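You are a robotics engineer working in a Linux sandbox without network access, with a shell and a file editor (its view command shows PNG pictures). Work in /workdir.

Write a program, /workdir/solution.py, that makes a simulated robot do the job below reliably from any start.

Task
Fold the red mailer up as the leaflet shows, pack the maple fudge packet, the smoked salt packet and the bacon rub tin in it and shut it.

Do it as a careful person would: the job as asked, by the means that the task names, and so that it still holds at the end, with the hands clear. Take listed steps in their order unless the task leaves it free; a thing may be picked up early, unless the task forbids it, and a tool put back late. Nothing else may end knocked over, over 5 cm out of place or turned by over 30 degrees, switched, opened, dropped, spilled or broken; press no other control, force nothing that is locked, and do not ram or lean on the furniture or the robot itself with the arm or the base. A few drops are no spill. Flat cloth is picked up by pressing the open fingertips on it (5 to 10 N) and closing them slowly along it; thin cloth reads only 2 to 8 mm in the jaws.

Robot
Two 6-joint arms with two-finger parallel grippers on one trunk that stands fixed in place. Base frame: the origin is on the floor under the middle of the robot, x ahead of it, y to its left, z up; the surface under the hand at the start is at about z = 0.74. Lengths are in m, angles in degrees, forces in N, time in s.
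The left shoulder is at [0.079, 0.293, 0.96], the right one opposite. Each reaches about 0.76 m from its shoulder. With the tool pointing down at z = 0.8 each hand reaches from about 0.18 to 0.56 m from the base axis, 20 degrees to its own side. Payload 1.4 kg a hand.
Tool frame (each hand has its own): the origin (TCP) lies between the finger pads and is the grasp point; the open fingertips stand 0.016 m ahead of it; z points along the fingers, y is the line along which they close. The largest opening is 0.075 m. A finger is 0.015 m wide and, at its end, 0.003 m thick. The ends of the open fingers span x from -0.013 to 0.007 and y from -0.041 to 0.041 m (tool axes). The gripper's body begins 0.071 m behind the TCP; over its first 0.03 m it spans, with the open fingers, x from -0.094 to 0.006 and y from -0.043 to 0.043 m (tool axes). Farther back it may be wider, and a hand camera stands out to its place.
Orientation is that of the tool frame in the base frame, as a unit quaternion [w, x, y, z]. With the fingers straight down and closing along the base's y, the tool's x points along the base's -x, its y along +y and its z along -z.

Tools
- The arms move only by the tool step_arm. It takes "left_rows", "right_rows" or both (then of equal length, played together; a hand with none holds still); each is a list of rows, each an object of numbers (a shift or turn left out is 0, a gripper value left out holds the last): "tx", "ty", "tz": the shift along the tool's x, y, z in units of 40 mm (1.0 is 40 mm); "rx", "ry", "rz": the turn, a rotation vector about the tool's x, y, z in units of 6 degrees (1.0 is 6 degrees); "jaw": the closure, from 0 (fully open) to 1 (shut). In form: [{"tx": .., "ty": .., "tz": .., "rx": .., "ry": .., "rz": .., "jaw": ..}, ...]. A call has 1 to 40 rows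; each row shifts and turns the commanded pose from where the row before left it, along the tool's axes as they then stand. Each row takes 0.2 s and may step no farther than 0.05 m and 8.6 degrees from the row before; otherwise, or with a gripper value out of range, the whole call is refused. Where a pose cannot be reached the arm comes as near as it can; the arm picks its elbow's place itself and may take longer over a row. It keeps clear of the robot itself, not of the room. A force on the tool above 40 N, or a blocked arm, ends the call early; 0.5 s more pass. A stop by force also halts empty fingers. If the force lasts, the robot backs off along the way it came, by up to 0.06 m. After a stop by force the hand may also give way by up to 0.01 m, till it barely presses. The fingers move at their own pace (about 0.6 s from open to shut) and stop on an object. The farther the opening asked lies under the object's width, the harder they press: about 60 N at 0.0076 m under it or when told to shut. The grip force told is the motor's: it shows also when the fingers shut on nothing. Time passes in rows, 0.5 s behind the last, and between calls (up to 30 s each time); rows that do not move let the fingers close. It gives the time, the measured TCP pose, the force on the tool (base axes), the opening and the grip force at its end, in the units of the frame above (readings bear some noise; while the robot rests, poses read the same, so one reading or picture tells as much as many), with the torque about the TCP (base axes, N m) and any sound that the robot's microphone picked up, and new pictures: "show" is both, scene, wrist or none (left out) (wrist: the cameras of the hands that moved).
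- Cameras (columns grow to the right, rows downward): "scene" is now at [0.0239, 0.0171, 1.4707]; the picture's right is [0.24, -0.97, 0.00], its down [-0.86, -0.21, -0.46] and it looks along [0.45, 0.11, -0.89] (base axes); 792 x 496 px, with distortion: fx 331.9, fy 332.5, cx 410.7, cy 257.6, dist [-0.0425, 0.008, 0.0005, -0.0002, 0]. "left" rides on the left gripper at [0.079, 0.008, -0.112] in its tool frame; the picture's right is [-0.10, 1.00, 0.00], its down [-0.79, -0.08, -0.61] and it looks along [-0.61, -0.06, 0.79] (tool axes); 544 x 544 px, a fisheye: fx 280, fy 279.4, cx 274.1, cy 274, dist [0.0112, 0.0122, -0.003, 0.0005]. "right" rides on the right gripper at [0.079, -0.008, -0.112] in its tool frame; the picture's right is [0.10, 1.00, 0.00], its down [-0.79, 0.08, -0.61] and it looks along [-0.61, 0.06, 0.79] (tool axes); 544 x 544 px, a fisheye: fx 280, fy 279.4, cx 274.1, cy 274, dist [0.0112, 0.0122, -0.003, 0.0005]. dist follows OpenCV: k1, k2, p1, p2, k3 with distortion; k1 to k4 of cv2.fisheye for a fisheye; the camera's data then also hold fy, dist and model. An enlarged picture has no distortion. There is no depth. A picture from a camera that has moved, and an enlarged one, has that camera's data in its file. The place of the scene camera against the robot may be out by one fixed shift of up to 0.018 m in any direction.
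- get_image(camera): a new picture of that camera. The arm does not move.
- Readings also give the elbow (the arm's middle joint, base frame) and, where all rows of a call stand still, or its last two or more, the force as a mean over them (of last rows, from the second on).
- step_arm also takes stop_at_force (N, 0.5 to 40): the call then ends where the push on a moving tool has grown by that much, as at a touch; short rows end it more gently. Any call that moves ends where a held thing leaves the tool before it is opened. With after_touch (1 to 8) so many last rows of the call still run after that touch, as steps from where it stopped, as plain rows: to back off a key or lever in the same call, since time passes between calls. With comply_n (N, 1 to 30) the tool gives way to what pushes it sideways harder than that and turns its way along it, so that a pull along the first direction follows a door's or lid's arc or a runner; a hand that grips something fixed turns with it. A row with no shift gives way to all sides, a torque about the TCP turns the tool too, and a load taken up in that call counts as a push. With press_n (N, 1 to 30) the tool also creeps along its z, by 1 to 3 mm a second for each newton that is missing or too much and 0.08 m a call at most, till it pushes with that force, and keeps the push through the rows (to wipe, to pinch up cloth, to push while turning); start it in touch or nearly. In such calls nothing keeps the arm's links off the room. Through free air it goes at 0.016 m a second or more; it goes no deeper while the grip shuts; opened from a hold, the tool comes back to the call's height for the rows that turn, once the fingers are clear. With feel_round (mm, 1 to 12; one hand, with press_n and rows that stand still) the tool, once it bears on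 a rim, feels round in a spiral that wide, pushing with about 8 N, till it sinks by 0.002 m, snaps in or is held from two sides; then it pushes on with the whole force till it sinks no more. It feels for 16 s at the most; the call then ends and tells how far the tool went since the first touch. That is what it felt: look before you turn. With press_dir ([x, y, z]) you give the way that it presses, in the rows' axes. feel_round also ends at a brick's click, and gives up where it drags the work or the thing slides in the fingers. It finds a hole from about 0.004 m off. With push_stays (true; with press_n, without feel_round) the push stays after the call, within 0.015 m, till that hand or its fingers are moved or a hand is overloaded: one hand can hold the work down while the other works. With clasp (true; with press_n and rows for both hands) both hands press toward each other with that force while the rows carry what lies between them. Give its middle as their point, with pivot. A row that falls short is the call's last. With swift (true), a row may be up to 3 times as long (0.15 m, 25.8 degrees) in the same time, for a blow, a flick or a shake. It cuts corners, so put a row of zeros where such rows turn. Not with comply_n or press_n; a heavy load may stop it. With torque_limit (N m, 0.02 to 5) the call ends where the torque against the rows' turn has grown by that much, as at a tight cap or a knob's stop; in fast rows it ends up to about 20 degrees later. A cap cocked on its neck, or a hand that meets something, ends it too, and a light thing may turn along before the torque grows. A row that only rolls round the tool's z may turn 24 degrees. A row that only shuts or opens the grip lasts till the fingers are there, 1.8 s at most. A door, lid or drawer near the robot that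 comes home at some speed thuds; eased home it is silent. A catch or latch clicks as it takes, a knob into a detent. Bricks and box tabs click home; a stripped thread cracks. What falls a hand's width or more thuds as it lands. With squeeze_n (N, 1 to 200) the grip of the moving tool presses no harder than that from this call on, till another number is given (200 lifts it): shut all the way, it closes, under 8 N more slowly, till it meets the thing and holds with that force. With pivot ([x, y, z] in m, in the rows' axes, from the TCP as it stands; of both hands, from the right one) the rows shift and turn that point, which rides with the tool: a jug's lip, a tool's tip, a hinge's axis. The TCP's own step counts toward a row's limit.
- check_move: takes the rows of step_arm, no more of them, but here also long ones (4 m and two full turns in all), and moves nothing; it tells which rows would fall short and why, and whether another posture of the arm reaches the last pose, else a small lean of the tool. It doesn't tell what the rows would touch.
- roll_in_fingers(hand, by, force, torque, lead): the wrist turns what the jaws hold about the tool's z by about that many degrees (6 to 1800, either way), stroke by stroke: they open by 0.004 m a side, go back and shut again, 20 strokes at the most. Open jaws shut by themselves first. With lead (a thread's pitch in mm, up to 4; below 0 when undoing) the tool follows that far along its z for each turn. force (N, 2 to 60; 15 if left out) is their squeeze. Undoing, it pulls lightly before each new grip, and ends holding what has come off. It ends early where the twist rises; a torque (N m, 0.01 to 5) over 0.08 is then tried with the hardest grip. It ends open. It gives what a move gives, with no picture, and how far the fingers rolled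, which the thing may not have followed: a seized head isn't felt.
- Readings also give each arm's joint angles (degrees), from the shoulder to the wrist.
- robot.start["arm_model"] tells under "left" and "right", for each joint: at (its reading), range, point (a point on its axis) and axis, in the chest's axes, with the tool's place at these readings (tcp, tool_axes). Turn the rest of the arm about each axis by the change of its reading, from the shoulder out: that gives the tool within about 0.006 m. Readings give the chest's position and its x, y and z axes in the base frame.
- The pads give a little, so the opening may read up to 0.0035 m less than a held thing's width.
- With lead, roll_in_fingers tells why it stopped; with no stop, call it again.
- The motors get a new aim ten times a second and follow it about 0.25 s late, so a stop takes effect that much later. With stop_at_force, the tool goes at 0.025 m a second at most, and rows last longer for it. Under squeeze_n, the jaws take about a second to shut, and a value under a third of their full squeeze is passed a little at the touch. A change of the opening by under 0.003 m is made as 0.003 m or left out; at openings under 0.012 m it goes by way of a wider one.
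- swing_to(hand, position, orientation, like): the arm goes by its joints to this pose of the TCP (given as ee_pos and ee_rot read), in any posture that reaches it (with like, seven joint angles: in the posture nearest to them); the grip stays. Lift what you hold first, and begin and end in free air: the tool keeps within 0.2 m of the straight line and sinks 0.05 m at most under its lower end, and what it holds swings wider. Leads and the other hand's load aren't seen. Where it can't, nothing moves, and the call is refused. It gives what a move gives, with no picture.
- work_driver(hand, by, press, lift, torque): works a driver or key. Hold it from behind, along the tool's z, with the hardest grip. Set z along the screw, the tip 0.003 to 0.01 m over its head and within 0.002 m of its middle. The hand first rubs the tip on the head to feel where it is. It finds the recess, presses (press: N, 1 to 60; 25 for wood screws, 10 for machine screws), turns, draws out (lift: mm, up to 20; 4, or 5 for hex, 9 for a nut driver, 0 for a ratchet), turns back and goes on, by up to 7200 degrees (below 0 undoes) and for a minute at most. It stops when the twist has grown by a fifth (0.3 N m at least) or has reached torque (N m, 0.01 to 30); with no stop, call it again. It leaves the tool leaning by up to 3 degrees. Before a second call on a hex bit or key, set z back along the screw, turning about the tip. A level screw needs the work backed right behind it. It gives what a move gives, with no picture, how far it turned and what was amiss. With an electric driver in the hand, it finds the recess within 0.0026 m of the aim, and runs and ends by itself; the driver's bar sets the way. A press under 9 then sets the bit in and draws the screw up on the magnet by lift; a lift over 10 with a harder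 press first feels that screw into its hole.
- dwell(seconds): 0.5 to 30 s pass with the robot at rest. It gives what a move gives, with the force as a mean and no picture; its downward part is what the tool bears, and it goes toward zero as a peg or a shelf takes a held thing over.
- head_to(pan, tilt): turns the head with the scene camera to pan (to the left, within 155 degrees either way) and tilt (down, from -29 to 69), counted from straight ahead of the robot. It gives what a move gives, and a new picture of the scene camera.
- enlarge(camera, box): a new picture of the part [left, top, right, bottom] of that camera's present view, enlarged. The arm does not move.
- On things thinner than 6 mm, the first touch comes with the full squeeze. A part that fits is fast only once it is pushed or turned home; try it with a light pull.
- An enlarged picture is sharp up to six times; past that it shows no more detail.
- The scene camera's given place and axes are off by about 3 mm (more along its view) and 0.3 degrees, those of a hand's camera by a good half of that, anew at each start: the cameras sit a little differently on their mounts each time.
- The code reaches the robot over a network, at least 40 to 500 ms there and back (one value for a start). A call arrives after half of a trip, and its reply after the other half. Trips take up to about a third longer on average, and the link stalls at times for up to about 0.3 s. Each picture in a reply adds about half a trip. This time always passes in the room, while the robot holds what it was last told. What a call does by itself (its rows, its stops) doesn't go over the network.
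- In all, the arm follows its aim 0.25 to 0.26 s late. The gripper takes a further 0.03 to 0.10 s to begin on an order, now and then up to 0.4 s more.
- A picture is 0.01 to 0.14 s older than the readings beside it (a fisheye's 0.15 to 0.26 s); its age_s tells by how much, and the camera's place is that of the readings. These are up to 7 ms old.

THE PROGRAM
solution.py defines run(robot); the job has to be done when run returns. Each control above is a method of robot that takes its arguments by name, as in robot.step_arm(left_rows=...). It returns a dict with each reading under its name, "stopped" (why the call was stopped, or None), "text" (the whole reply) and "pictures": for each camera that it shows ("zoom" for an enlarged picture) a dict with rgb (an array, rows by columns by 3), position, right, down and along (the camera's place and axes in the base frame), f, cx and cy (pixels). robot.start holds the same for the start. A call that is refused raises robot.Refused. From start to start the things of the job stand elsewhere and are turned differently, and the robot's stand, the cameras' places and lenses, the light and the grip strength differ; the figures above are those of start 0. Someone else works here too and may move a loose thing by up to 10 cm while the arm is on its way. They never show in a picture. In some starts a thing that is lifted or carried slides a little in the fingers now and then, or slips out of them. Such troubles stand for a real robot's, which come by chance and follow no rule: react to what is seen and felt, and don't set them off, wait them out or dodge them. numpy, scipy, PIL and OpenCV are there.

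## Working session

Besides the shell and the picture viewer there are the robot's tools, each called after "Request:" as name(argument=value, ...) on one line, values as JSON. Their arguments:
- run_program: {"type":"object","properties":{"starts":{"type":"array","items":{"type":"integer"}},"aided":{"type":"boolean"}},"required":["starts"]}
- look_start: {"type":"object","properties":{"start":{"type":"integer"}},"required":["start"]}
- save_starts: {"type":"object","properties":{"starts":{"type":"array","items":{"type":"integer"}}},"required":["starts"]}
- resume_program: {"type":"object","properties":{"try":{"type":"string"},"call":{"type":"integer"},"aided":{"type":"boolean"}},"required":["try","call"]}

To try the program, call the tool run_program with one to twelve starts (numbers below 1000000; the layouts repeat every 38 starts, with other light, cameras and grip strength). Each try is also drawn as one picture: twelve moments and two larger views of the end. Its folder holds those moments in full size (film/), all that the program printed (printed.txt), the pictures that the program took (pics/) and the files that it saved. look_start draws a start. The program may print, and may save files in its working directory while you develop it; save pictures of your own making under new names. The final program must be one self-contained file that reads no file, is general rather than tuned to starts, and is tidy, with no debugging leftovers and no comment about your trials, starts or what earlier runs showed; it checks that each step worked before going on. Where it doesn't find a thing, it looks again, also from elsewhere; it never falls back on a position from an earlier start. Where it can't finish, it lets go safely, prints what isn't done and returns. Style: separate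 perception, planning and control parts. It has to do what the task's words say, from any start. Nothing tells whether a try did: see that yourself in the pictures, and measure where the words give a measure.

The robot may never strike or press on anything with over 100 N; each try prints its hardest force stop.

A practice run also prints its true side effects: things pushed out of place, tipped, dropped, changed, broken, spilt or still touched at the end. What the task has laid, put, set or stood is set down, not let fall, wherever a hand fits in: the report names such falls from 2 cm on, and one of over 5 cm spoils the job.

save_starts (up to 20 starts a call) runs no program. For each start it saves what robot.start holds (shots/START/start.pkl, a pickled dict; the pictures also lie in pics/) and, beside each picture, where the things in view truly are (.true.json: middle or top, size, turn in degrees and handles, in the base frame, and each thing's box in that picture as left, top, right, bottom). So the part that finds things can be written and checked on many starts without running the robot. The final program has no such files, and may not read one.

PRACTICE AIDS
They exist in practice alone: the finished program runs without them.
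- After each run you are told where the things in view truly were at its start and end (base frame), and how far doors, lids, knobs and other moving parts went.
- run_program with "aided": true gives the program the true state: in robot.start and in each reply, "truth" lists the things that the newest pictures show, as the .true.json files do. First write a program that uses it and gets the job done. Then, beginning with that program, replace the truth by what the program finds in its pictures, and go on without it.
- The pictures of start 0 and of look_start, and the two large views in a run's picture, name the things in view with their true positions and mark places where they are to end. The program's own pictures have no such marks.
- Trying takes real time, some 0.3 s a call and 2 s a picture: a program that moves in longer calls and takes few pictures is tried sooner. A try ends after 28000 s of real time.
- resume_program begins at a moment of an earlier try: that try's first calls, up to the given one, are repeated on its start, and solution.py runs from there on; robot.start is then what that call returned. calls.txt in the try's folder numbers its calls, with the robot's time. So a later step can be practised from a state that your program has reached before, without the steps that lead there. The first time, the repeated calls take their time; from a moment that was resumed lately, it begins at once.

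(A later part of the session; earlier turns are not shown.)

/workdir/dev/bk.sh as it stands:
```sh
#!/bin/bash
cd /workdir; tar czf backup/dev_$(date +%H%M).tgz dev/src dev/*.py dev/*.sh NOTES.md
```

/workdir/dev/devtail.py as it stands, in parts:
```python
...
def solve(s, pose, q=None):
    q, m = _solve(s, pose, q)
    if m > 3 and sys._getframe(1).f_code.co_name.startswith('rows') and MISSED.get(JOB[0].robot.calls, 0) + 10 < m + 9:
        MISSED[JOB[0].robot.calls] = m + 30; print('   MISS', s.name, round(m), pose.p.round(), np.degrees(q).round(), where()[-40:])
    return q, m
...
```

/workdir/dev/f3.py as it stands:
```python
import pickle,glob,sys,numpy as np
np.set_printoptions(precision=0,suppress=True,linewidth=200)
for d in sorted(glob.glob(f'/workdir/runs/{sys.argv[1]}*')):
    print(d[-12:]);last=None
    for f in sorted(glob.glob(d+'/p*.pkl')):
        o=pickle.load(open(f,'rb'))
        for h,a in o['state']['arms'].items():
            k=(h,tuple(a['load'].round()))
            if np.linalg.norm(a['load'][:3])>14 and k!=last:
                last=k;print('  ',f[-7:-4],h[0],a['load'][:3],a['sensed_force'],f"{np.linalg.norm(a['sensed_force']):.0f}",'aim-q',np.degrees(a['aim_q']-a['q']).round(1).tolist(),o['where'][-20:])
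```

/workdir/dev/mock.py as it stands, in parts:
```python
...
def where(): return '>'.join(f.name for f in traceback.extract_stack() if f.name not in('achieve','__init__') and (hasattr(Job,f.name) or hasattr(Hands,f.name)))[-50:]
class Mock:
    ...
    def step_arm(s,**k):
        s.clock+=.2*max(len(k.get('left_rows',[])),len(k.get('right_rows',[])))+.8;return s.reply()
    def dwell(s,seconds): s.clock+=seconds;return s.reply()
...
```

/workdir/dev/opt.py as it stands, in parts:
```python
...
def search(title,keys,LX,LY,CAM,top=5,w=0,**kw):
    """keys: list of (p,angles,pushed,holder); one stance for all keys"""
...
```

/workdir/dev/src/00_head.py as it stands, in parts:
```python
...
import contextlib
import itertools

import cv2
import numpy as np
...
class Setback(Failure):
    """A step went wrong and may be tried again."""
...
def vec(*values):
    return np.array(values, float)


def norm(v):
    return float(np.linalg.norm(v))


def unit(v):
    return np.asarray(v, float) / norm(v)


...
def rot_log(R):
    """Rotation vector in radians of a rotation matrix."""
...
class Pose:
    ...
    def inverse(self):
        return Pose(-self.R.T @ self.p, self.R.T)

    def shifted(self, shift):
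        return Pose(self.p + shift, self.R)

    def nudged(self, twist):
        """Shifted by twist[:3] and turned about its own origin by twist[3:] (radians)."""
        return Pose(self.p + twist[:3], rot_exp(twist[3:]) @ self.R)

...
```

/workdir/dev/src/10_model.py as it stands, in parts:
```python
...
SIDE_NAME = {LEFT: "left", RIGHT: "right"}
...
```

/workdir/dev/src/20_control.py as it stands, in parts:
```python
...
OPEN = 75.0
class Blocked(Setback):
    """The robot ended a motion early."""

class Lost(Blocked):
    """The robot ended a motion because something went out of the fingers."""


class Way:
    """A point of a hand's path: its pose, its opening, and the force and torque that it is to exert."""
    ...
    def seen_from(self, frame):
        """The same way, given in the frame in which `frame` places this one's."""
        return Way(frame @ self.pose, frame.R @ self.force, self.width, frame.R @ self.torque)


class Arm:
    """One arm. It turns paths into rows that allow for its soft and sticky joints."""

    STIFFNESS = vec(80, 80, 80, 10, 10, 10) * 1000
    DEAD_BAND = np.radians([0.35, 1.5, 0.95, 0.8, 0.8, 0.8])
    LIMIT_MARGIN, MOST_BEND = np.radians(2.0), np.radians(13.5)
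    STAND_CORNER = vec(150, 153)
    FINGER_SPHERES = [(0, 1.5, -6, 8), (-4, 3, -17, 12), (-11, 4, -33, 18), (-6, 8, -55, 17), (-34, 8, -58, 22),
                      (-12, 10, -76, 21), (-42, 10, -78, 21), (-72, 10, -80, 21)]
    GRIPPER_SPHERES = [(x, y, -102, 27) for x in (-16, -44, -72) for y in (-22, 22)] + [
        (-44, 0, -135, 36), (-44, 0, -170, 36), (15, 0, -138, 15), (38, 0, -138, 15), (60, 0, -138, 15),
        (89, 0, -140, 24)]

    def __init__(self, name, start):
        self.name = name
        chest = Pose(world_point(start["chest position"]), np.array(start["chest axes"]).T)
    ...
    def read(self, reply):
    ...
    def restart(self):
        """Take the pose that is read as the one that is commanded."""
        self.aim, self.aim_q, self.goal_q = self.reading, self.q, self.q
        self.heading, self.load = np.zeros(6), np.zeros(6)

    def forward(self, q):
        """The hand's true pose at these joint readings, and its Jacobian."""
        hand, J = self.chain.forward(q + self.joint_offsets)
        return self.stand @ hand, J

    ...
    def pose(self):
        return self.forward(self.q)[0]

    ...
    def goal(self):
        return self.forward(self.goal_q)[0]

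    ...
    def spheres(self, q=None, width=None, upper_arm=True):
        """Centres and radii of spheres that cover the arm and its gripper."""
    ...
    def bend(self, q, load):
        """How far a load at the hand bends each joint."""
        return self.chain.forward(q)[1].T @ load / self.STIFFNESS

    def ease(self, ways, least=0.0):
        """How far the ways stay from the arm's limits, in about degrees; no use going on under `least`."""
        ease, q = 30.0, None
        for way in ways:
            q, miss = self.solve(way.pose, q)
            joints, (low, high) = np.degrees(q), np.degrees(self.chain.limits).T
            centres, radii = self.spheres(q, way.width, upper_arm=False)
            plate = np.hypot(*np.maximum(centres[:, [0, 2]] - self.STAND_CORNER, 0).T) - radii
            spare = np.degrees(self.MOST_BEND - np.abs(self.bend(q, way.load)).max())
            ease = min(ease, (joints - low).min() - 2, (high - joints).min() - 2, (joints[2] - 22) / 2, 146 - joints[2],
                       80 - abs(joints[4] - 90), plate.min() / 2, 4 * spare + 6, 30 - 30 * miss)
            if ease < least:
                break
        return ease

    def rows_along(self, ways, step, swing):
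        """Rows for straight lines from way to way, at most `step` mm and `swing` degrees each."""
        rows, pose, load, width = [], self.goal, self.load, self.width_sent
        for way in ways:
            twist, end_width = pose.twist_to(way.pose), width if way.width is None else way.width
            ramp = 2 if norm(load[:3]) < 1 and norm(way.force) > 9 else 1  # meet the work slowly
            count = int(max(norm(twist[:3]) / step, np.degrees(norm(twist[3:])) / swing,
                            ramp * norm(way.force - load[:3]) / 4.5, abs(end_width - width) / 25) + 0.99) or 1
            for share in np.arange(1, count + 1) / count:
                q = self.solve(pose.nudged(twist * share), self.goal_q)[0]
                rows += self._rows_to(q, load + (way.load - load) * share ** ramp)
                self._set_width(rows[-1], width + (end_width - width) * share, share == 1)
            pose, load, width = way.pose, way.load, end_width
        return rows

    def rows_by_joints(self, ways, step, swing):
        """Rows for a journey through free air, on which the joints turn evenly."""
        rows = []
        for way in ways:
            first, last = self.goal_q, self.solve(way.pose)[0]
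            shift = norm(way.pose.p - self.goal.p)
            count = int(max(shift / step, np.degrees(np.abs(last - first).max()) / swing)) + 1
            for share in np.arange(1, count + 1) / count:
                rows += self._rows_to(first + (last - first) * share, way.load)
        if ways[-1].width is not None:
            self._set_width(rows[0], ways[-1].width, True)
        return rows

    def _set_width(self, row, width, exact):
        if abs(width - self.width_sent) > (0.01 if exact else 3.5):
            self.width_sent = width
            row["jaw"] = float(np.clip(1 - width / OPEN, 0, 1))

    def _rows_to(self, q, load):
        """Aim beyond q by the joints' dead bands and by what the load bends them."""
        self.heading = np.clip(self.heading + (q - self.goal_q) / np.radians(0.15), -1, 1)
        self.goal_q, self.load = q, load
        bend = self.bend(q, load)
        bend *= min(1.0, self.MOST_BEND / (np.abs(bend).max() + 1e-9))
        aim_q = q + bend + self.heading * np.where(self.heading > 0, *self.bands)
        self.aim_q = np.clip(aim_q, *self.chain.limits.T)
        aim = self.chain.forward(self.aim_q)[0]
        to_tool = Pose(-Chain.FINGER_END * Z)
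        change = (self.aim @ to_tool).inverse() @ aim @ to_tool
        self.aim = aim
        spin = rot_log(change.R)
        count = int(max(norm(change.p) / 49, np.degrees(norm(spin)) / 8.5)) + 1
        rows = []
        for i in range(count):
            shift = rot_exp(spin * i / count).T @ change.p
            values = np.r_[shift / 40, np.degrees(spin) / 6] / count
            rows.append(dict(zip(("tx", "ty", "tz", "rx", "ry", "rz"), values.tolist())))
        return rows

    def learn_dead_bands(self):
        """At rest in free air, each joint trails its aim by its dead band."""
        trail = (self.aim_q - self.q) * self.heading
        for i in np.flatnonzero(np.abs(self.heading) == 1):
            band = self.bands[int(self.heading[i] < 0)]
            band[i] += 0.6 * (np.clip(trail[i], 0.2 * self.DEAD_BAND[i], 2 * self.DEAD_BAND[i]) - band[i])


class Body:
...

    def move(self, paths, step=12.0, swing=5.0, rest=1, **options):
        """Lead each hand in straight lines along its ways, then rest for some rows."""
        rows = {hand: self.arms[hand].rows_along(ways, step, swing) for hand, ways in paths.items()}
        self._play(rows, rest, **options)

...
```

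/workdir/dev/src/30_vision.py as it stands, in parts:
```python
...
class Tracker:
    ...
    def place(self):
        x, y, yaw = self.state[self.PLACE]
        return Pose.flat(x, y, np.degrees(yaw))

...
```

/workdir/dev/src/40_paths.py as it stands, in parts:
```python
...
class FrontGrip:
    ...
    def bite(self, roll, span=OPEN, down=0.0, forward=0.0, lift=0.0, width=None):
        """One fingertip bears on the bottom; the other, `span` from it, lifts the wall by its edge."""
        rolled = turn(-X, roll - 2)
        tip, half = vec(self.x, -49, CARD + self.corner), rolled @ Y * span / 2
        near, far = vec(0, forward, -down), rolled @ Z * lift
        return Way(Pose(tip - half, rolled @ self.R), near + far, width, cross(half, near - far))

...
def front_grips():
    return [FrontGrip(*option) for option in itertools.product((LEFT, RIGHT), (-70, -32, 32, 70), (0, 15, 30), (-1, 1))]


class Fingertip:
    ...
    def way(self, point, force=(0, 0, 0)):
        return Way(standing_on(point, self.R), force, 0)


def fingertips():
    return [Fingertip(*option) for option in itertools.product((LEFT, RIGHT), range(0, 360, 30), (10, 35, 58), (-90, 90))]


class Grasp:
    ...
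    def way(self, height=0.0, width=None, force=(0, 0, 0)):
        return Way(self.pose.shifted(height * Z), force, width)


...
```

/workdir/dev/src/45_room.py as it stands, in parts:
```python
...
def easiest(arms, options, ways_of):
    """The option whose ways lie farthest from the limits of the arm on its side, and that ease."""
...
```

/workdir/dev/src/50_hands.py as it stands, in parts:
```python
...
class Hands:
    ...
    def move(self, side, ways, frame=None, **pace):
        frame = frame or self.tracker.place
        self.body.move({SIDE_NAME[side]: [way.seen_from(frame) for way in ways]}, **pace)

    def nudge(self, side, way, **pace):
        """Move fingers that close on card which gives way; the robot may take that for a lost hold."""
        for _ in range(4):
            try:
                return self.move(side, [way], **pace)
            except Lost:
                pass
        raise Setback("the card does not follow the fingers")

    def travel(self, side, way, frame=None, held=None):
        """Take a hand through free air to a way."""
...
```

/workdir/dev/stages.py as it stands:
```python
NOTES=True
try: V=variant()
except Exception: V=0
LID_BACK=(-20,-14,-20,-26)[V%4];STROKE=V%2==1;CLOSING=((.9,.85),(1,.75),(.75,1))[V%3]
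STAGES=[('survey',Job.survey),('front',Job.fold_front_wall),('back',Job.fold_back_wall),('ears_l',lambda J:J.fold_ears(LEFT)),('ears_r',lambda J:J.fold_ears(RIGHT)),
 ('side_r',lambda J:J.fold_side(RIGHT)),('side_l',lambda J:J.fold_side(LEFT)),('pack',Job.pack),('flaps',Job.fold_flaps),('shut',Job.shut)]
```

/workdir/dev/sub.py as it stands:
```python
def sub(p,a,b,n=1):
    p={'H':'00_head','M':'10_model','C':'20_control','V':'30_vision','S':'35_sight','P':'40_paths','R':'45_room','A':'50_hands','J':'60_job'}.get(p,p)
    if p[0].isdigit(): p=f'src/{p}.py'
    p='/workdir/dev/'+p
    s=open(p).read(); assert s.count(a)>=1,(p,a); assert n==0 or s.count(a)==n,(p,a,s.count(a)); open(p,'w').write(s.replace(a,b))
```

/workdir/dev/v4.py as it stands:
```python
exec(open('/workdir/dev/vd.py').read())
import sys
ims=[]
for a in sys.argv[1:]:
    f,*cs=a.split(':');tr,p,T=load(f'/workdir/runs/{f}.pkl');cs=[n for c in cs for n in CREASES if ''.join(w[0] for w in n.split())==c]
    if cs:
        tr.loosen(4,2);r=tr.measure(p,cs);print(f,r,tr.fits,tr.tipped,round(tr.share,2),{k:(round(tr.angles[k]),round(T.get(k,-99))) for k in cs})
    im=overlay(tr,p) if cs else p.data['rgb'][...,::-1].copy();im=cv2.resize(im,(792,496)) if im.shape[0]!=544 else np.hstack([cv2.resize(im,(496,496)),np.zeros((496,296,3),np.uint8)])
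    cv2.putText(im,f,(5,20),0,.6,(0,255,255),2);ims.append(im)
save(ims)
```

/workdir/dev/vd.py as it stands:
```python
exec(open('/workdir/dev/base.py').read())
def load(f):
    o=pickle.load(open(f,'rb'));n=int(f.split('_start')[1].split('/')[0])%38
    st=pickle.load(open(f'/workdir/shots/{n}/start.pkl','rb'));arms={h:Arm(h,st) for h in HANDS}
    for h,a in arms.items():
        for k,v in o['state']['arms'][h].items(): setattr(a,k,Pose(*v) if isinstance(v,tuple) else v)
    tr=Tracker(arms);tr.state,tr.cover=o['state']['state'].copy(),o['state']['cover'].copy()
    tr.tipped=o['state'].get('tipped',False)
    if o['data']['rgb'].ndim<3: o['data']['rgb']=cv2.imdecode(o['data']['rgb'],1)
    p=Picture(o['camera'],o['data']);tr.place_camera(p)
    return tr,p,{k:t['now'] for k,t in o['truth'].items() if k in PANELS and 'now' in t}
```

```bash
cd /workdir/runs; grep -v journey 053_start232/log.txt | cut -c1-150 | head -12; grep -v journey 052_start4/log.txt | cut -c1-150 | head -16; for s in 199 224 286 277 261 230 155; do echo "$s: $(grep 'bite \|=== front\|park\|STOPPED' 053_start$s/log.txt | sed '/=== front/q' | sed 's/\[[0-9]* //; s/ *STOPPED.*/STOP/; s/ packet//; s/ \[.*//' | cut -c1-40 | tr '\n' ' ')"; done
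```

```text
=== survey call 5
[6 8s]   measured fw~1 | at[ 460.  188. -158.    0.]
[6 8s] raise the front wall
[10 8s] clear the table
[18 53s] clear the table
   STOPPED 20 l>raise_front_wall>make_room>clear>move_aside>drag>move>move stopped in row 21 (left hand): the force on the tool passed its limit  [3.3
While trying to clear the table: stopped in row 21 (left hand): the force on the tool passed its limit at 40 N (the readings are from after the stop);
[26 91s] clear the table
   STOPPED 28 l>raise_front_wall>make_room>clear>move_aside>drag>move>move stopped in row 13 (left hand): the force on the tool passed its limit  [2.5
While trying to clear the table: stopped in row 13 (left hand): the force on the tool passed its limit at 40 N (the readings are from after the stop);
[34 135s] clear the table
   STOPPED 36 l>raise_front_wall>make_room>clear>move_aside>drag>move>move stopped in row 20 (left hand): the force on the tool passed its limit  [2.5
=== survey call 5
[6 9s]   measured fw~1 | at[ 460.  188. -157.    0.]
[6 9s] raise the front wall
[10 9s] clear the table
[18 39s] clear the table
[26 68s] clear the table
[34 94s] clear the table
[34 94s] park bacon rub tin [ 376. -232.    0.] 0 -> [ 428. -356.    0.] 90
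[48 122s] bite grip -1 32 ease 26
[52 131s] bite 1.0
[59 147s] bite 11.3
[67 168s] bite 38.3
[75 190s] bite 52.8
[78 195s]   measured fw~53 | fw=54 at[ 463.  174. -157.    0.]
=== front call 78
[79 195s]   measured fw~53 bw~0 | 
199: 8s] park maple fudge 36s] bite grip 1 70 ease 24 46s] bite -0.9 63s] bite 9.3 86s] bite 24.7 110s] bite 57.6 === front call 54 
224: 8s] park bacon rub tin 39s] bite grip -1 -32 ease 23 46s] bite 0.4 62s] bite 6.3 83s] bite 10.0 104s] bite 25.6 STOP 116s] park maple fudge 143s] bite grip -1 -32 ease 22 150s] bite 28.6 172s] bite 65.0 === front call 89 
286: 8s] park maple fudge 44s] park smoked salt 74s] bite grip 1 -70 ease 19 86s] bite -1.0 105s] bite 2.7 125s] bite 11.4 STOP 138s] bite grip 1 -70 ease 22 152s] bite 10.8 177s] bite 11.1 204s] bite 11.0 232s] bite 25.6 258s] bite 63.1 === front call 108 
277: 56s] park maple fudge 86s] park bacon rub tin 140s] bite grip -1 -70 ease 20 151s] bite -0.5 163s] bite grip 1 -32 ease 19 175s] bite 1.2 193s] bite 11.9 216s] bite 31.4 242s] bite 62.0 249s] bite grip 1 -32 ease 23 260s] bite 23.9 284s] bite 65.7 === front call 117 
261: 8s] park bacon rub tin 37s] bite grip -1 70 ease 16 46s] bite 0.2 56s] bite grip -1 70 ease 16 66s] bite -0.1 82s] bite 6.3 103s] bite 6.9 125s] bite 13.0 147s] bite 26.8 171s] bite 59.4 === front call 85 
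230: 8s] park maple fudge 39s] park smoked salt 68s] bite grip 1 70 ease 18 77s] bite 1.3 95s] bite 9.1 118s] bite 13.4 STOP 130s] bite grip 1 70 ease 17 141s] bite 12.2 164s] bite 31.3 STOP 177s] bite grip 1 70 ease 18 187s] bite 24.9 212s] bite 49.1 === front call 104 
155: 8s] park maple fudge 37s] park smoked salt 61s] park bacon rub tin 91s] bite grip 1 -70 ease -10 108s] bite grip 1 -70 ease -1 126s] bite grip 1 -70 ease 21 138s] bite -1.6 155s] bite 7.1 177s] bite 11.4 187s] bite grip 1 -70 ease 13 198s] bite 7.4 208s] bite grip 1 -70 ease 13 218s] bite 7.5 228s] bite grip 1 -70 ease 13 238s] bite 7.4 
```

```bash
cd /workdir/dev; python f3.py 053_start2[12][34] | cut -c1-140 | head -40; cat > k18.py <<'E'
exec(open('/workdir/dev/vd.py').read())
o=pickle.load(open('/workdir/runs/053_start232/p018.pkl','rb'));tr,p,T=load('/workdir/runs/053_start232/p018.pkl')
print(o['state']['items'].keys(),[(k,v[0]) for k,v in o['state']['items'].items()],tr.place.p,tr.place.yaw)
here=o['state']['items']['bacon rub tin'][0];point=here+18*Z;shift=vec(430,np.sign(here[1])*330,0)-here;shift*=min(1,90/norm(shift))
tip,ease=easiest(tr.arms,fingertips(),lambda tip:[tip.way(at) for at in (point,point+45*Z,point+shift)])
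print(tip.side,tip.R,ease,shift)
a=tr.arms[SIDE_NAME[tip.side]]
for at in (point,point+shift): q=a.solve(tip.way(at).pose)[0];print(np.degrees(q),np.degrees(a.chain.limits).T, (a.spheres(q,0)[0][:,2]-a.spheres(q,0)[1]).min())
E
python k18.py
```

```text
053_start213
   176 l [  0.   0. -19.] [-5.  2. 23.] 24 aim-q [-0.3, 8.4, 2.4, -0.8, 4.4, -1.1] start_back_wall>note
   188 l [  0.   0. -18.] [-0.  1. 23.] 23 aim-q [-0.3, 6.7, 2.9, 4.2, -1.4, -0.1] _wall>lift_back_wall
   207 l [  0.   0. -22.] [-2.  2. 25.] 25 aim-q [0.1, 8.2, 2.4, -0.4, 4.1, -1.2] rease_back_wall>note
   313 l [  0.   0. -15.] [-5.  6. 20.] 21 aim-q [0.2, 5.0, 1.5, 4.4, 3.4, 0.8] aise_outer_wall>note
   339 r [  0.   0. -22.] [-0.  1. 23.] 23 aim-q [-0.3, 6.1, 3.4, 0.5, -6.7, 0.8] _side>seat_tabs>note
   360 r [  0.   0. -15.] [-3. -5. 19.] 20 aim-q [0.4, 5.0, 1.7, 5.1, 3.8, 1.0] aise_outer_wall>note
   386 l [  0.   0. -22.] [ 0. -0. 22.] 22 aim-q [-0.6, 6.1, 3.6, 0.8, -6.9, 1.5] _side>seat_tabs>note
   446 r [  0.   0. -18.] [-1. -3. 20.] 20 aim-q [0.6, 4.9, 3.7, 7.4, 6.7, -1.3] s>swing_wing>come_to
   492 l [  0.   0. -18.] [ 0.  1. 19.] 19 aim-q [0.4, 5.4, 3.1, 6.7, 6.8, -1.9] s>swing_wing>come_to
053_start224
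   110 l [  0.   0. -19.] [-8.  1. 20.] 22 aim-q [-0.2, 7.3, 2.7, -1.1, 4.7, -0.9] start_back_wall>note
   122 l [  0.   0. -18.] [ 1. -2. 19.] 20 aim-q [-0.3, 5.3, 3.4, 4.1, -1.0, 0.1] _wall>lift_back_wall
   141 l [  0.   0. -22.] [ 1.  0. 24.] 24 aim-q [0.5, 7.0, 3.6, -1.5, 5.2, -1.3] rease_back_wall>note
   247 l [  0.   0. -15.] [-5.  7. 19.] 20 aim-q [0.9, 4.4, 1.9, 3.5, 4.3, 0.5] aise_outer_wall>note
   273 r [  0.   0. -22.] [-0.  1. 22.] 22 aim-q [-0.4, 6.3, 3.7, 1.1, -7.2, 0.8] _side>seat_tabs>note
   294 r [  0.   0. -15.] [-4. -3. 15.] 16 aim-q [0.4, 4.6, 1.7, 5.6, 3.3, 0.8] aise_outer_wall>note
   322 l [  0.   0. -22.] [-1. -1. 21.] 21 aim-q [-0.3, 5.8, 3.8, 1.9, -6.2, 1.0] _side>seat_tabs>note
   382 r [  0.   0. -18.] [ 1. -1. 20.] 20 aim-q [0.2, 5.5, 3.4, 7.5, 5.6, -1.5] s>swing_wing>come_to
dict_keys(['maple fudge packet', 'smoked salt packet', 'bacon rub tin']) [('maple fudge packet', array([477.2, 409.8,   0. ])), ('smoked salt packet', array([321.4, 331.8,   0. ])), ('bacon rub tin', array([348.9, -26.7,   0. ]))] [471.7 180.4   0. ] -157.22333600636748
1 [[-0.9 -0.4 -0.3]
 [-0.5  0.7  0.5]
 [-0.   0.6 -0.8]] 29.99411687687653 [ 23.2 -86.9   0. ]
[28.4 50.9 87.5 42.7 55.  -2. ] [[-148.  -88.    2.  -88.    2. -118.]
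 [ 173.  118.  175.   88.  178.  118.]] 15.775273899271621
[ 16.3  50.8  87.9  50.6  56.1 -16.5] [[-148.  -88.    2.  -88.    2. -118.]
 [ 173.  118.  175.   88.  178.  118.]] 15.775265476524993
```

```bash
cd /workdir/dev; cat > k18.py <<'E'
exec(open('/workdir/dev/vd.py').read())
for f,side,x in (('173/p072',1,-70),('173/p096',1,-70),('155/p104',1,-70),('169/p043',1,70),('199/p028',1,70),('213/p042',-1,70),('286/p068',1,-70)):
  try: tr,p,T=load(f'/workdir/runs/053_start{f}.pkl')
  except Exception as e: print(f,e);continue
  a=tr.arms[SIDE_NAME[side]]
  g=min((g for g in front_grips() if g.side==side and g.x==x),key=lambda g:norm(rot_log((tr.place.R@g.bite(0).pose.R).T@a.goal.R)))
  for w in (g.bite(0,OPEN,21,0,-2),g.bite(0,OPEN,21,3.5,-2),g.bite(0,68,21,7,-1)):
    w=w.seen_from(tr.place);q=a.solve(w.pose,a.q)[0];b=a.bend(q,w.load)
    c,r=a.spheres(q+b-a.joint_offsets,OPEN,upper_arm=False);d=(np.hypot(*np.maximum(c[:,[0,2]]-a.STAND_CORNER,0).T)-r).min()
    print(f,np.degrees(q).round(),'bend',np.degrees(b),'aim-pose',(a.forward(q+b)[0].p-w.pose.p).round(),'plate',d.round())
E
python k18.py; grep -h "STOPPED" ../runs/053*/log.txt | grep raise_front | grep -v drag | cut -c1-120; grep -B2 STOPPED ../runs/053_start{224,286,230}/log.txt | grep -v journey | grep 'bite\|STOPPED' | cut -c1-60
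```

```text
173/p072 [69. 71. 46. 37. 99. 12.] bend [-0.   9.3  5.2  9.2 -5.7  2.1] aim-pose [ -59. -102. -117.] plate -4.0
173/p072 [69. 71. 46. 37. 99. 12.] bend [-1.5  9.4  5.3 10.1 -2.1  1.2] aim-pose [ -38. -117. -117.] plate 8.0
173/p072 [68. 71. 46. 37. 98. 12.] bend [-2.9  9.1  5.3 10.6  1.7  0.3] aim-pose [ -16. -127. -113.] plate 24.0
173/p096 [69. 69. 50. 35. 98. 11.] bend [-0.   9.2  5.2  9.2 -5.6  2.1] aim-pose [ -59. -102. -115.] plate -3.0
173/p096 [69. 69. 50. 35. 98. 11.] bend [-1.5  9.3  5.3 10.1 -2.   1.2] aim-pose [ -39. -116. -115.] plate 9.0
173/p096 [68. 69. 50. 35. 98. 11.] bend [-2.9  9.   5.2 10.5  1.9  0.2] aim-pose [ -17. -126. -111.] plate 25.0
155/p104 [ 63.  38. 105.  21.  86. -17.] bend [-0.   6.5  3.8  4.8 -3.9  1.2] aim-pose [-48. -64. -49.] plate -9.0
155/p104 [ 63.  38. 105.  21.  86. -17.] bend [-1.   6.3  3.5  3.2 -0.4  0.3] aim-pose [-27. -63. -49.] plate 5.0
155/p104 [ 63.  39. 105.  22.  86. -18.] bend [-1.9  5.9  3.   1.4  3.2 -0.6] aim-pose [ -5. -59. -46.] plate 25.0
169/p043 [ 30.  35. 116.  14.  65. -51.] bend [-0.   6.3  3.9  8.3  3.6  1.6] aim-pose [-76. -58. -53.] plate 90.0
169/p043 [ 30.  35. 116.  14.  65. -51.] bend [-0.6  5.9  2.9  4.1  5.8  0.7] aim-pose [-45. -52. -50.] plate 113.0
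169/p043 [ 30.  35. 116.  15.  65. -51.] bend [-1.2  5.2  1.9 -0.5  7.7 -0.2] aim-pose [-11. -45. -43.] plate 141.0
199/p028 [ 38.  34. 118.   4.  74. -37.] bend [-0.   6.7  4.3 12.4  0.1  2.3] aim-pose [-97. -71. -57.] plate 73.0
199/p028 [ 38.  34. 118.   4.  74. -37.] bend [-0.9  6.4  3.7  9.4  3.1  1.4] aim-pose [-71. -70. -57.] plate 91.0
199/p028 [ 38.  34. 117.   4.  74. -37.] bend [-1.7  5.8  2.8  5.7  6.1  0.4] aim-pose [-41. -66. -53.] plate 116.0
213/p042 [ 11.  71.  45.  69.  90. -63.] bend [ 0.   7.1  3.  -8.8 -3.3 -0.2] aim-pose [-11.  -9. -75.] plate 175.0
213/p042 [ 11.  71.  45.  69.  90. -63.] bend [ 0.5  7.6  3.7 -4.2 -5.   0.6] aim-pose [-40. -13. -78.] plate 174.0
213/p042 [ 11.  69.  48.  68.  90. -63.] bend [ 0.9  7.7  4.2  0.6 -6.6  1.5] aim-pose [-67. -16. -74.] plate 175.0
286/p068 [Errno 2] No such file or directory: '/workdir/runs/053_start286/p068.pkl'
   STOPPED 45 fold_front_wall>raise_front_wall>move>move stopped in row 5 (right hand): the force on the tool passed its
   STOPPED 60 fold_front_wall>raise_front_wall>move>move stopped in row 15 (right hand): the held thing left the tool; t
   STOPPED 73 fold_front_wall>raise_front_wall>move>move stopped in row 17 (right hand): the arm was blocked (hand on so
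   STOPPED 85 fold_front_wall>raise_front_wall>move>move stopped in row 18 (right hand): the arm was blocked (hand on so
   STOPPED 97 fold_front_wall>raise_front_wall>move>move stopped in row 18 (right hand): the arm was blocked (hand on so
   STOPPED 109 fold_front_wall>raise_front_wall>move>move stopped in row 18 (right hand): the arm was blocked (hand on s
   STOPPED 53 fold_front_wall>raise_front_wall>move>move stopped in row 5 (left hand): the force on the tool passed its 
   STOPPED 59 fold_front_wall>raise_front_wall>move>move stopped in row 4 (right hand): the force on the tool passed its
   STOPPED 80 fold_front_wall>raise_front_wall>move>move stopped in row 5 (right hand): the force on the tool passed its
   STOPPED 58 fold_front_wall>raise_front_wall>move>move stopped in row 2 (right hand): the force on the tool passed its
../runs/053_start224/log.txt-[43 83s] bite 10.0
../runs/053_start224/log.txt-[51 104s] bite 25.6
../runs/053_start224/log.txt:   STOPPED 53 fold_front_wall>r
../runs/053_start224/log.txt:   STOPPED 303 fold_side>roll_s
../runs/053_start286/log.txt-[49 105s] bite 2.7
../runs/053_start286/log.txt-[56 125s] bite 11.4
../runs/053_start286/log.txt:   STOPPED 58 fold_front_wall>r
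../runs/053_start286/log.txt:   STOPPED 266 fold_side>roll_s
../runs/053_start230/log.txt-[49 95s] bite 9.1
../runs/053_start230/log.txt-[57 118s] bite 13.4
../runs/053_start230/log.txt:   STOPPED 59 fold_front_wall>r
../runs/053_start230/log.txt-[70 141s] bite 12.2
../runs/053_start230/log.txt-[78 164s] bite 31.3
../runs/053_start230/log.txt:   STOPPED 80 fold_front_wall>r
```

```bash
cd /workdir/dev; ls ../runs/053_start230 | grep 'p1[01]' | tr '\n' ' '; grep -v 'journey' ../runs/053_start230/log.txt | sed -n '1,/=== front/p' | grep 'at\[' | cut -c1-120; python v4.py 053_start230/p105 053_start230/p111 ; python - <<'E'
import cv2,numpy as np
a=cv2.imread('/workdir/view/a.png');b=cv2.imread('/workdir/runs/053_start230/film.png');print(b.shape)
b=b[:b.shape[0]//2];b=cv2.resize(b,(a.shape[1],b.shape[0]*a.shape[1]//b.shape[1]));cv2.imwrite('/workdir/view/a.png',np.vstack([a,b]))
E
```

```text
p100.pkl p101.pkl p104.pkl p105.pkl p106.pkl p107.pkl p108.pkl p109.pkl p111.pkl p118.pkl p119.pkl [6 8s]   measured fw~2 | at[ 304. -140.  -10.    0.]
[62 130s]   measured fw~13 | fw=12 at[ 305. -133.   -8.    0.]
[83 177s]   measured fw~25 | fw=24 at[ 308. -122.   -6.    0.]
[104 219s]   measured fw~49 | fw=51 at[307. -96.  -5.   0.]
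(1000, 1280, 3)
```

View /workdir/view/a.png

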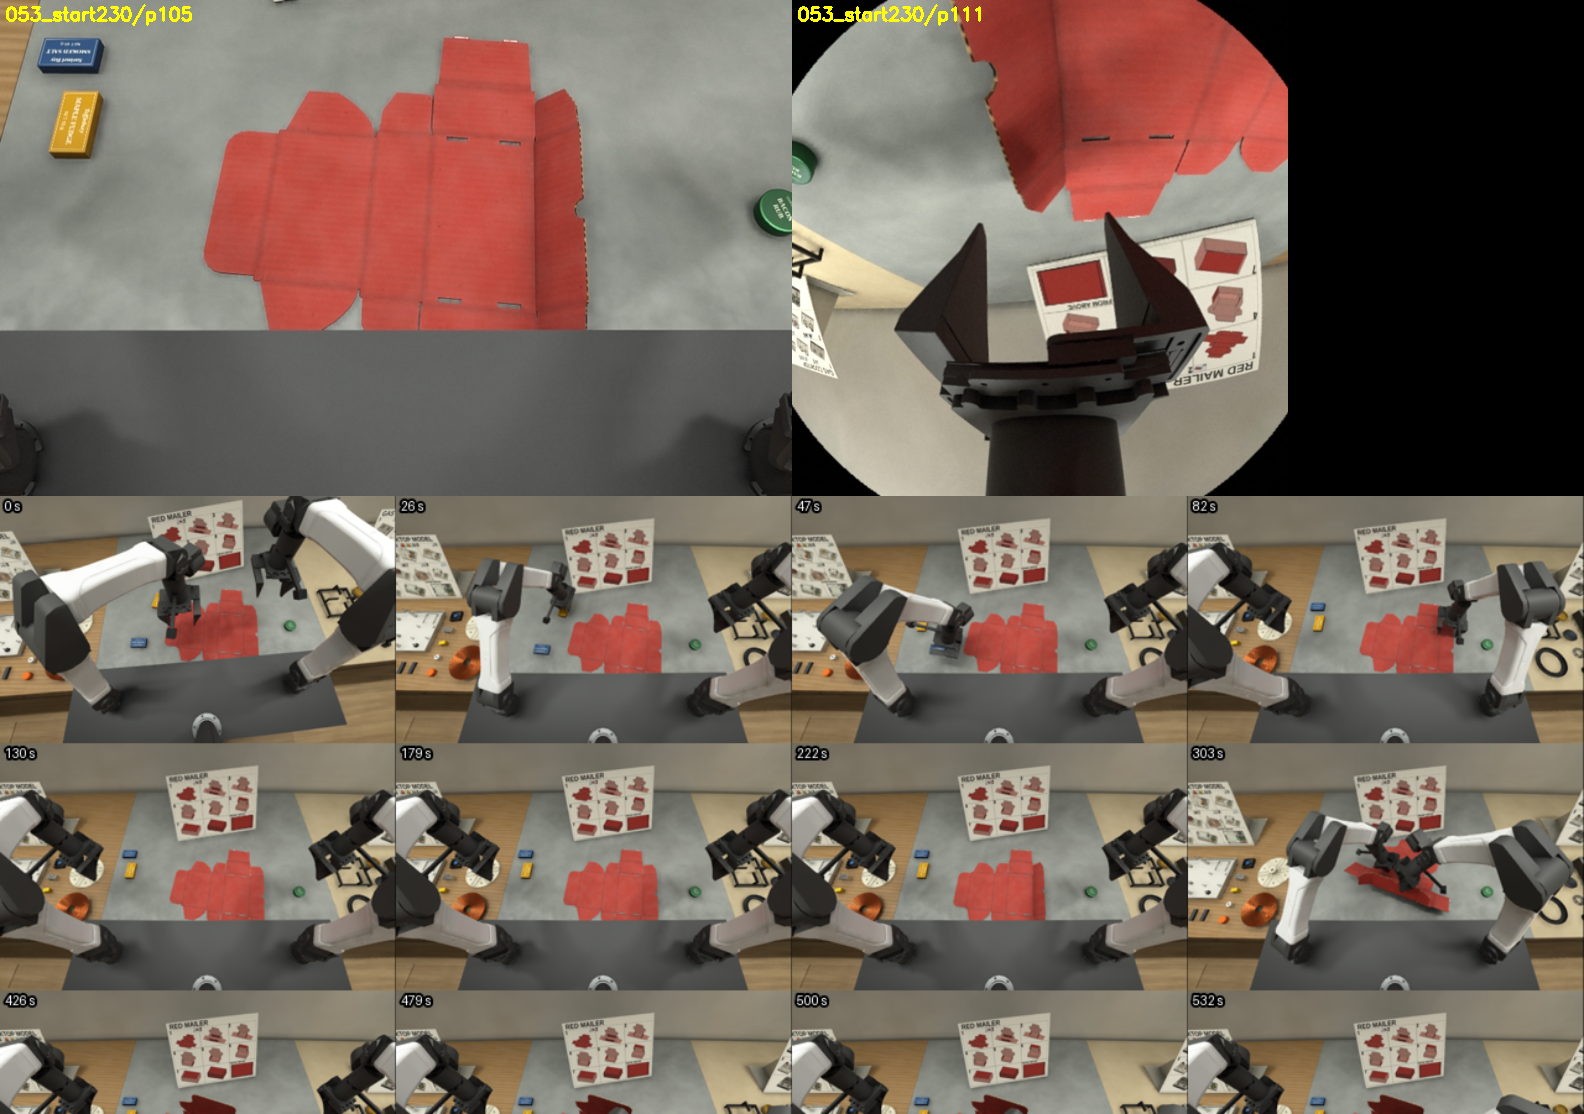

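```bash
cd /workdir/dev; ./bk.sh 2>/dev/null; cat sub.py; cat mock.py; cat > e54.py <<'E'
from sub import sub
sub('C','''class Lost(Blocked):
    """The robot ended a motion because something went out of the fingers."""


''','')
sub('C','''    LIMIT_MARGIN, MOST_BEND = np.radians(2.0), np.radians(13.5)
    STAND_CORNER = vec(150, 153)
''','''    LIMIT_MARGIN, MOST_BEND, MOST_LAG = np.radians(2.0), np.radians(13.5), 138.0
    STAND_CORNER = vec(164, 167)  # x and z, with the margin that the robot keeps from its stand
''')
sub('C','''        return self.chain.forward(q)[1].T @ load / self.STIFFNESS

''','''        return self.chain.forward(q)[1].T @ load / self.STIFFNESS

    def strain(self, q, bend):
        """The share that this bend has of the most that the robot allows."""
        lag = self.chain.forward(q + bend)[0].p - self.chain.forward(q)[0].p
        return max(np.abs(bend).max() / self.MOST_BEND, norm(lag) / self.MOST_LAG)

    def stand_gap(self, q, width):
        """How far the robot reckons the arm to be from its stand, and the direction away from that."""
        centres, radii = self.spheres(q - self.joint_offsets, width, upper_arm=False)
        beyond = self.stand.inverse()(centres)[:, [0, 2]] - self.STAND_CORNER
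        beyond = np.maximum(beyond, np.minimum(beyond.max(1), 0)[:, None])
        gaps = np.where(beyond.max(1) > 0, np.hypot(*beyond.T), beyond.max(1)) - radii
        x, z = beyond[gaps.argmin()]
        return gaps.min(), unit(vec(x, 0, z)) if max(x, z) > 0 else X

''')
sub('C','''            centres, radii = self.spheres(q, way.width, upper_arm=False)
            plate = np.hypot(*np.maximum(centres[:, [0, 2]] - self.STAND_CORNER, 0).T) - radii
            spare = np.degrees(self.MOST_BEND - np.abs(self.bend(q, way.load)).max())
            ease = min(ease, (joints - low).min() - 2, (high - joints).min() - 2, (joints[2] - 22) / 2, 146 - joints[2],
                       80 - abs(joints[4] - 90), plate.min() / 2, 4 * spare + 6, 30 - 30 * miss)
''','''            ease = min(ease, (joints - low).min() - 2, (high - joints).min() - 2, (joints[2] - 22) / 2, 146 - joints[2],
                       80 - abs(joints[4] - 90), self.stand_gap(q, way.width)[0] / 2 + 3, 30 - 30 * miss)
            if way.load.any():
                bend = self.bend(q, way.load)
                ease = min(ease, 62 - 54 * self.strain(q, bend), self.stand_gap(q + bend, way.width)[0] / 2 + 12)
''')
sub('C','''        """Rows for straight lines from way to way, at most `step` mm and `swing` degrees each."""
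        rows, pose, load, width = [], self.goal, self.load, self.width_sent
        for way in ways:
''','''        """For each way, the rows of a straight line to it, at most `step` mm and `swing` degrees each."""
        legs, pose, load, width = [], self.goal, self.load, self.width_sent
        for way in ways:
''')
sub('C','''            for share in np.arange(1, count + 1) / count:
                q = self.solve(pose.nudged(twist * share), self.goal_q)[0]
                rows += self._rows_to(q, load + (way.load - load) * share ** ramp)
                self._set_width(rows[-1], width + (end_width - width) * share, share == 1)
            pose, load, width = way.pose, way.load, end_width
        return rows
''','''            rows = []
            for share in np.arange(1, count + 1) / count:
                q = self.solve(pose.nudged(twist * share), self.goal_q)[0]
                rows += self._rows_to(q, load + (way.load - load) * share ** ramp, max(width, end_width))
                self._set_width(rows[-1], width + (end_width - width) * share, share == 1)
            legs.append(rows)
            pose, load, width = way.pose, way.load, end_width
        return legs
''')
sub('C','''        rows = []
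        for way in ways:
            first, last''','''        rows, width = [], max(self.width_sent, ways[-1].width or 0)
        for way in ways:
            first, last''')
sub('C','''(last - first) * share, way.load)''','''(last - first) * share, way.load, width)''')
sub('C','''    def _rows_to(self, q, load):
        """Aim beyond q by the joints' dead bands and by what the load bends them."""''','''    def _rows_to(self, q, load, width):
        """Aim beyond q by the joints' dead bands and by what the load bends them, but clear of the stand."""''')
sub('C','''        bend *= min(1.0, self.MOST_BEND / (np.abs(bend).max() + 1e-9))
        aim_q = q + bend + self.heading * np.where(self.heading > 0, *self.bands)
        self.aim_q''','''        aim_q = q + bend / max(self.strain(q, bend), 1) + self.heading * np.where(self.heading > 0, *self.bands)
        gap, away = self.stand_gap(aim_q, width)
        if gap < 0:
            aim_q = self.chain.inverse(self.chain.forward(aim_q)[0].shifted(-gap * away), aim_q)[0]
        self.aim_q''')
a=open('src/20_control.py').read();i=a.index('    def move(self, paths')
a=a[:i]+'''    def move(self, hand, ways, step=12.0, swing=5.0, rest=1, **options):
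        """Lead a hand in straight lines along its ways, then rest for some rows.

        Card that gives way between the fingers makes the robot stop as for a lost hold. The hand then goes on.
        """
        for _ in range(5):
            legs = self.arms[hand].rows_along(ways, step, swing)
            played = self._play(hand, sum(legs, []) + [{}] * rest, **options)
            if played is None:
                return
            ways = ways[min(np.searchsorted(np.cumsum([len(leg) for leg in legs]), played), len(ways) - 1):]
        raise Blocked("the card does not follow the fingers")

    def travel(self, hand, ways):
        """Take a hand through free air along its ways."""
        if self._play(hand, self.arms[hand].rows_by_joints(ways, 35.0, 7.0) + [{}] * 2) is not None:
            raise Blocked("something went out of the fingers")
        self.arms[hand].learn_dead_bands()

    def wait(self, seconds):
        self._note(self.robot.dwell(seconds=seconds))

    def _play(self, hand, rows, **options):
        """Play rows. If the robot stops them for a lost hold, tell how many it has played."""
        for first in range(0, len(rows), 40):
            reply = self.robot.step_arm(**{f"{hand}_rows": rows[first:first + 40]}, **options)
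            self._note(reply)
            if reply["stopped"]:
                self._restart(hand)
                lost = re.search(r"row (\\d+).*left the tool", reply["stopped"])
                if lost:
                    return first + int(lost[1])
                raise Blocked(reply["stopped"])
            if f"{hand} hand out of reach" in reply["text"]:
                self._command_anew(hand, reply)
                raise Blocked(f"the {hand} hand fell short")
        return None

    def _command_anew(self, hand, reply):
        """Where a hand fell short, the robot has changed its command: set that to the pose that is read."""
        self.arms[hand].restart()
        with contextlib.suppress(self.robot.Refused):
            self._note(self.robot.swing_to(hand=hand, position=reply[f"{hand}_ee_pos"],
                                           orientation=reply[f"{hand}_ee_rot"], like=reply[f"{hand}_joint angles"]))

    def _restart(self, hand):
        """A stop leaves both arms slack where they are. If the other was holding, it takes up its load again."""
        arm, other = sorted(self.arms.values(), key=lambda arm: arm.name != hand)
        hold = Way(other.goal, other.load[:3], None, other.load[3:])
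        arm.restart()
        other.restart()
        arm.width_sent = arm.width
        if hold.load.any():
            self.move(other.name, [hold])

    def _note(self, reply):
        self.clicks += sum(line.count("click") for line in reply["text"].splitlines() if line.startswith("heard"))
        for arm in self.arms.values():
            arm.read(reply)


'''
open('src/20_control.py','w').write(a)
sub('H','import itertools\n','import itertools\nimport re\n')
sub('A','''self.body.move({SIDE_NAME[side]: [way.seen_from(frame) for way in ways]}, **pace)''','''self.body.move(SIDE_NAME[side], [way.seen_from(frame) for way in ways], **pace)''')
sub('A','''    def nudge(self, side, way, **pace):
        """Move fingers that close on card which gives way; the robot may take that for a lost hold."""
        for _ in range(4):
            try:
                return self.move(side, [way], **pace)
            except Lost:
                pass
        raise Setback("the card does not follow the fingers")

''','')
E
python e54.py; grep -h "left the tool" ../runs/05*/log.txt | sed 's/.*stopped/stopped/; s/row [0-9]*/row N/' | cut -c1-70 | sort | uniq -c; grep -h STOPPED ../runs/0[45]*/log.txt | grep -v "stopped in row" | cut -c1-200 | head -5; grep -n nudge src/*.py | grep -v nudged | cut -c1-150
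```

```text
def sub(p,a,b,n=1):
    p={'H':'00_head','M':'10_model','C':'20_control','V':'30_vision','S':'35_sight','P':'40_paths','R':'45_room','A':'50_hands','J':'60_job'}.get(p,p)
    if p[0].isdigit(): p=f'src/{p}.py'
    p='/workdir/dev/'+p
    s=open(p).read(); assert s.count(a)>=1,(p,a); assert n==0 or s.count(a)==n,(p,a,s.count(a)); open(p,'w').write(s.replace(a,b))
"""kinematic dry run: the world does what the program expects.  python mock.py layouts..."""
import sys,glob,pickle,json,time,traceback
for _f in sorted(glob.glob('/workdir/dev/src/*.py')): exec(compile(open(_f).read(),_f,'exec'))
np.set_printoptions(precision=0,suppress=True,linewidth=200)
def truth_of(n):
    o={}
    for f in glob.glob(f'/workdir/shots/{n}/pics/*.true.json'):
        j=json.load(open(f))
        for t in (j if isinstance(j,list) else j['things']): o[t['name']]=t
    return o
VERB=len(sys.argv)==2
def where(): return '>'.join(f.name for f in traceback.extract_stack() if f.name not in('achieve','__init__') and (hasattr(Job,f.name) or hasattr(Hands,f.name)))[-50:]
class Mock:
    def __init__(s,n): s.start=pickle.load(open(f'/workdir/shots/{n}/start.pkl','rb'));s.T=truth_of(n);s.clock=0;s.calls=0;s.held={};s.low=(99,'')
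    def reply(s):
        r=dict(stopped=None,text='');w=where();s.calls+=1
        for h,a in J.body.arms.items():
            p=a.chain.forward(a.goal_q)[0]@Pose(-16*Z);x,y,z,ww=Rotation.from_matrix(p.R).as_quat()
            r[f'{h}_ee_pos']=(p.p+740*Z)/1000;r[f'{h}_ee_rot']=[ww,x,y,z];q=np.zeros(7);q[Chain.JOINTS]=np.degrees(a.goal_q);r[f'{h}_joint angles']=q
            wd=max(a.width_sent,2.2)
            for i,pl in J.sight.items.items():
                if a.width_sent<1 and 'pick_up' in w and norm(pl.p-a.goal.p)<25: s.held[h]=i
            if a.width_sent>1: s.held.pop(h,None)
            if h in s.held: wd=s.held[h].width-1.5
            r[f'{h}_width']=wd/1000;r[f'{h}_contact_force']=[0,0,0]
            if a.load[2]<-9 and 'seat_tabs' in w: r['text']='heard click click'
            if 'roll_side' in w and a.width_sent<1: r[f'{h}_width']=.0085
        return r
    def step_arm(s,**k):
        s.clock+=.2*max(len(k.get('left_rows',[])),len(k.get('right_rows',[])))+.8;return s.reply()
    def dwell(s,seconds): s.clock+=seconds;return s.reply()
    def head_to(s,**k): pass
def say(J,t):
    if VERB or t.startswith(('park','carried','bite grip','drag')): print(f'[{J.robot.calls} {J.robot.clock:.0f}s]',t)
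Job.say=say;Job.item_note=lambda J,t:None;Job.note=lambda J,t:None
_solve=Arm.solve;MISSED={}
def solve(s,pose,q=None):
    q,m=_solve(s,pose,q)
    if m>3 and sys._getframe(1).f_code.co_name.startswith('rows') and m>MISSED.get(where(),0)+10: MISSED[where()]=m;print('   MISS',s.name,round(m),pose.p.round(),np.degrees(q).round(),where())
    return q,m
Arm.solve=solve
def find_mailer(s,creases=(),anywhere=False):
    m=J.robot.T['red mailer'];s.overview=Picture('scene',J.robot.start['pictures']['scene']);tr=s.tracker
    tr.expect_place(Pose.flat(m['centre'][0]*1000,m['centre'][1]*1000,m['yaw']),5,2)
    a={h:Arm(h,J.robot.start) for h in HANDS};t=Tracker(a);t.restore(tr.snapshot());t.fit(s.overview)
    s.table=Table(s.overview,t.spheres(),mailer_mask(BENCH,s.overview.pose.p,t.panel_places()))
    for i in ITEMS:
        m=J.robot.T.get(i.name)
        s.items[i]=Pose.flat(m['centre'][0]*1000,m['centre'][1]*1000,m['yaw']) if m else Pose.flat(450,-400+130*ITEMS.index(i)*0+800*(i is FUDGE),0)
    return True
Sight.find_mailer=find_mailer;Sight.map_table=lambda s:None
for f in('picture','look','measure','close_up'): setattr(Sight,f,lambda s,*a,**k:None)
Sight.find_item=Sight.check_item=lambda s,*a,**k:True
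_drag=Hands.drag
def drag(s,point,shift,*a):
    say(J,f'drag {point} by {shift}');_drag(s,point,shift,*a)
    if point[2]<5: P=s.tracker.place;s.tracker.expect_place(P.shifted(shift),5,2)
    for i,p in s.sight.items.items():
        if norm((p.p-point)[:2])<5: s.sight.items[i]=p.shifted(shift)
Hands.drag=drag
try: exec(open('/workdir/dev/mock_extra.py').read())
except FileNotFoundError: pass
exec(open('/workdir/dev/stages.py').read())
for n in sys.argv[1:]:
    print('####',n);J=Job(Mock(n));t=time.time();MISSED.clear()
    try:
        for name,f in STAGES: f(J)
    except Failure as e: print('FAILURE',e)
    except Exception: traceback.print_exc(file=sys.stdout)
    print(f'end {J.robot.calls} calls {J.robot.clock:.0f}s cpu {time.time()-t:.0f}')
      2 stopped in row N (left hand): the held thing left the tool; the comma 
      4 stopped in row N (left hand): the held thing left the tool; the comman
      1 stopped in row N (right hand): the held thing left the tool; the comm 
      4 stopped in row N (right hand): the held thing left the tool; the comma
src/50_hands.py:96:            self.nudge(side, grip.pinch(90, width=0), rest=3, squeeze_n=200)
src/60_job.py:302:        hands.nudge(side, lid_pinch(side, "lid", angles(0), 0), rest=3)
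src/60_job.py:359:            hands.nudge(side, roll_way(side, 90, angle))
src/60_job.py:361:        hands.nudge(side, squeezing_way(side, 0), rest=8, squeeze_n=40)
src/60_job.py:366:            hands.nudge(side, squeezing_way(side, 0), rest=3, squeeze_n=9)  #dev
src/60_job.py:367:            hands.nudge(side, squeezing_way(side, 0, 14), rest=2)  #dev
src/60_job.py:368:            hands.nudge(side, squeezing_way(side, 0), rest=0)  #dev
src/60_job.py:475:        hands.nudge(side, way(0, 0), rest=3)
src/60_job.py:503:        hands.nudge(side, lid_way(side, self.tracker.angles, 68), step=5, rest=2)
```

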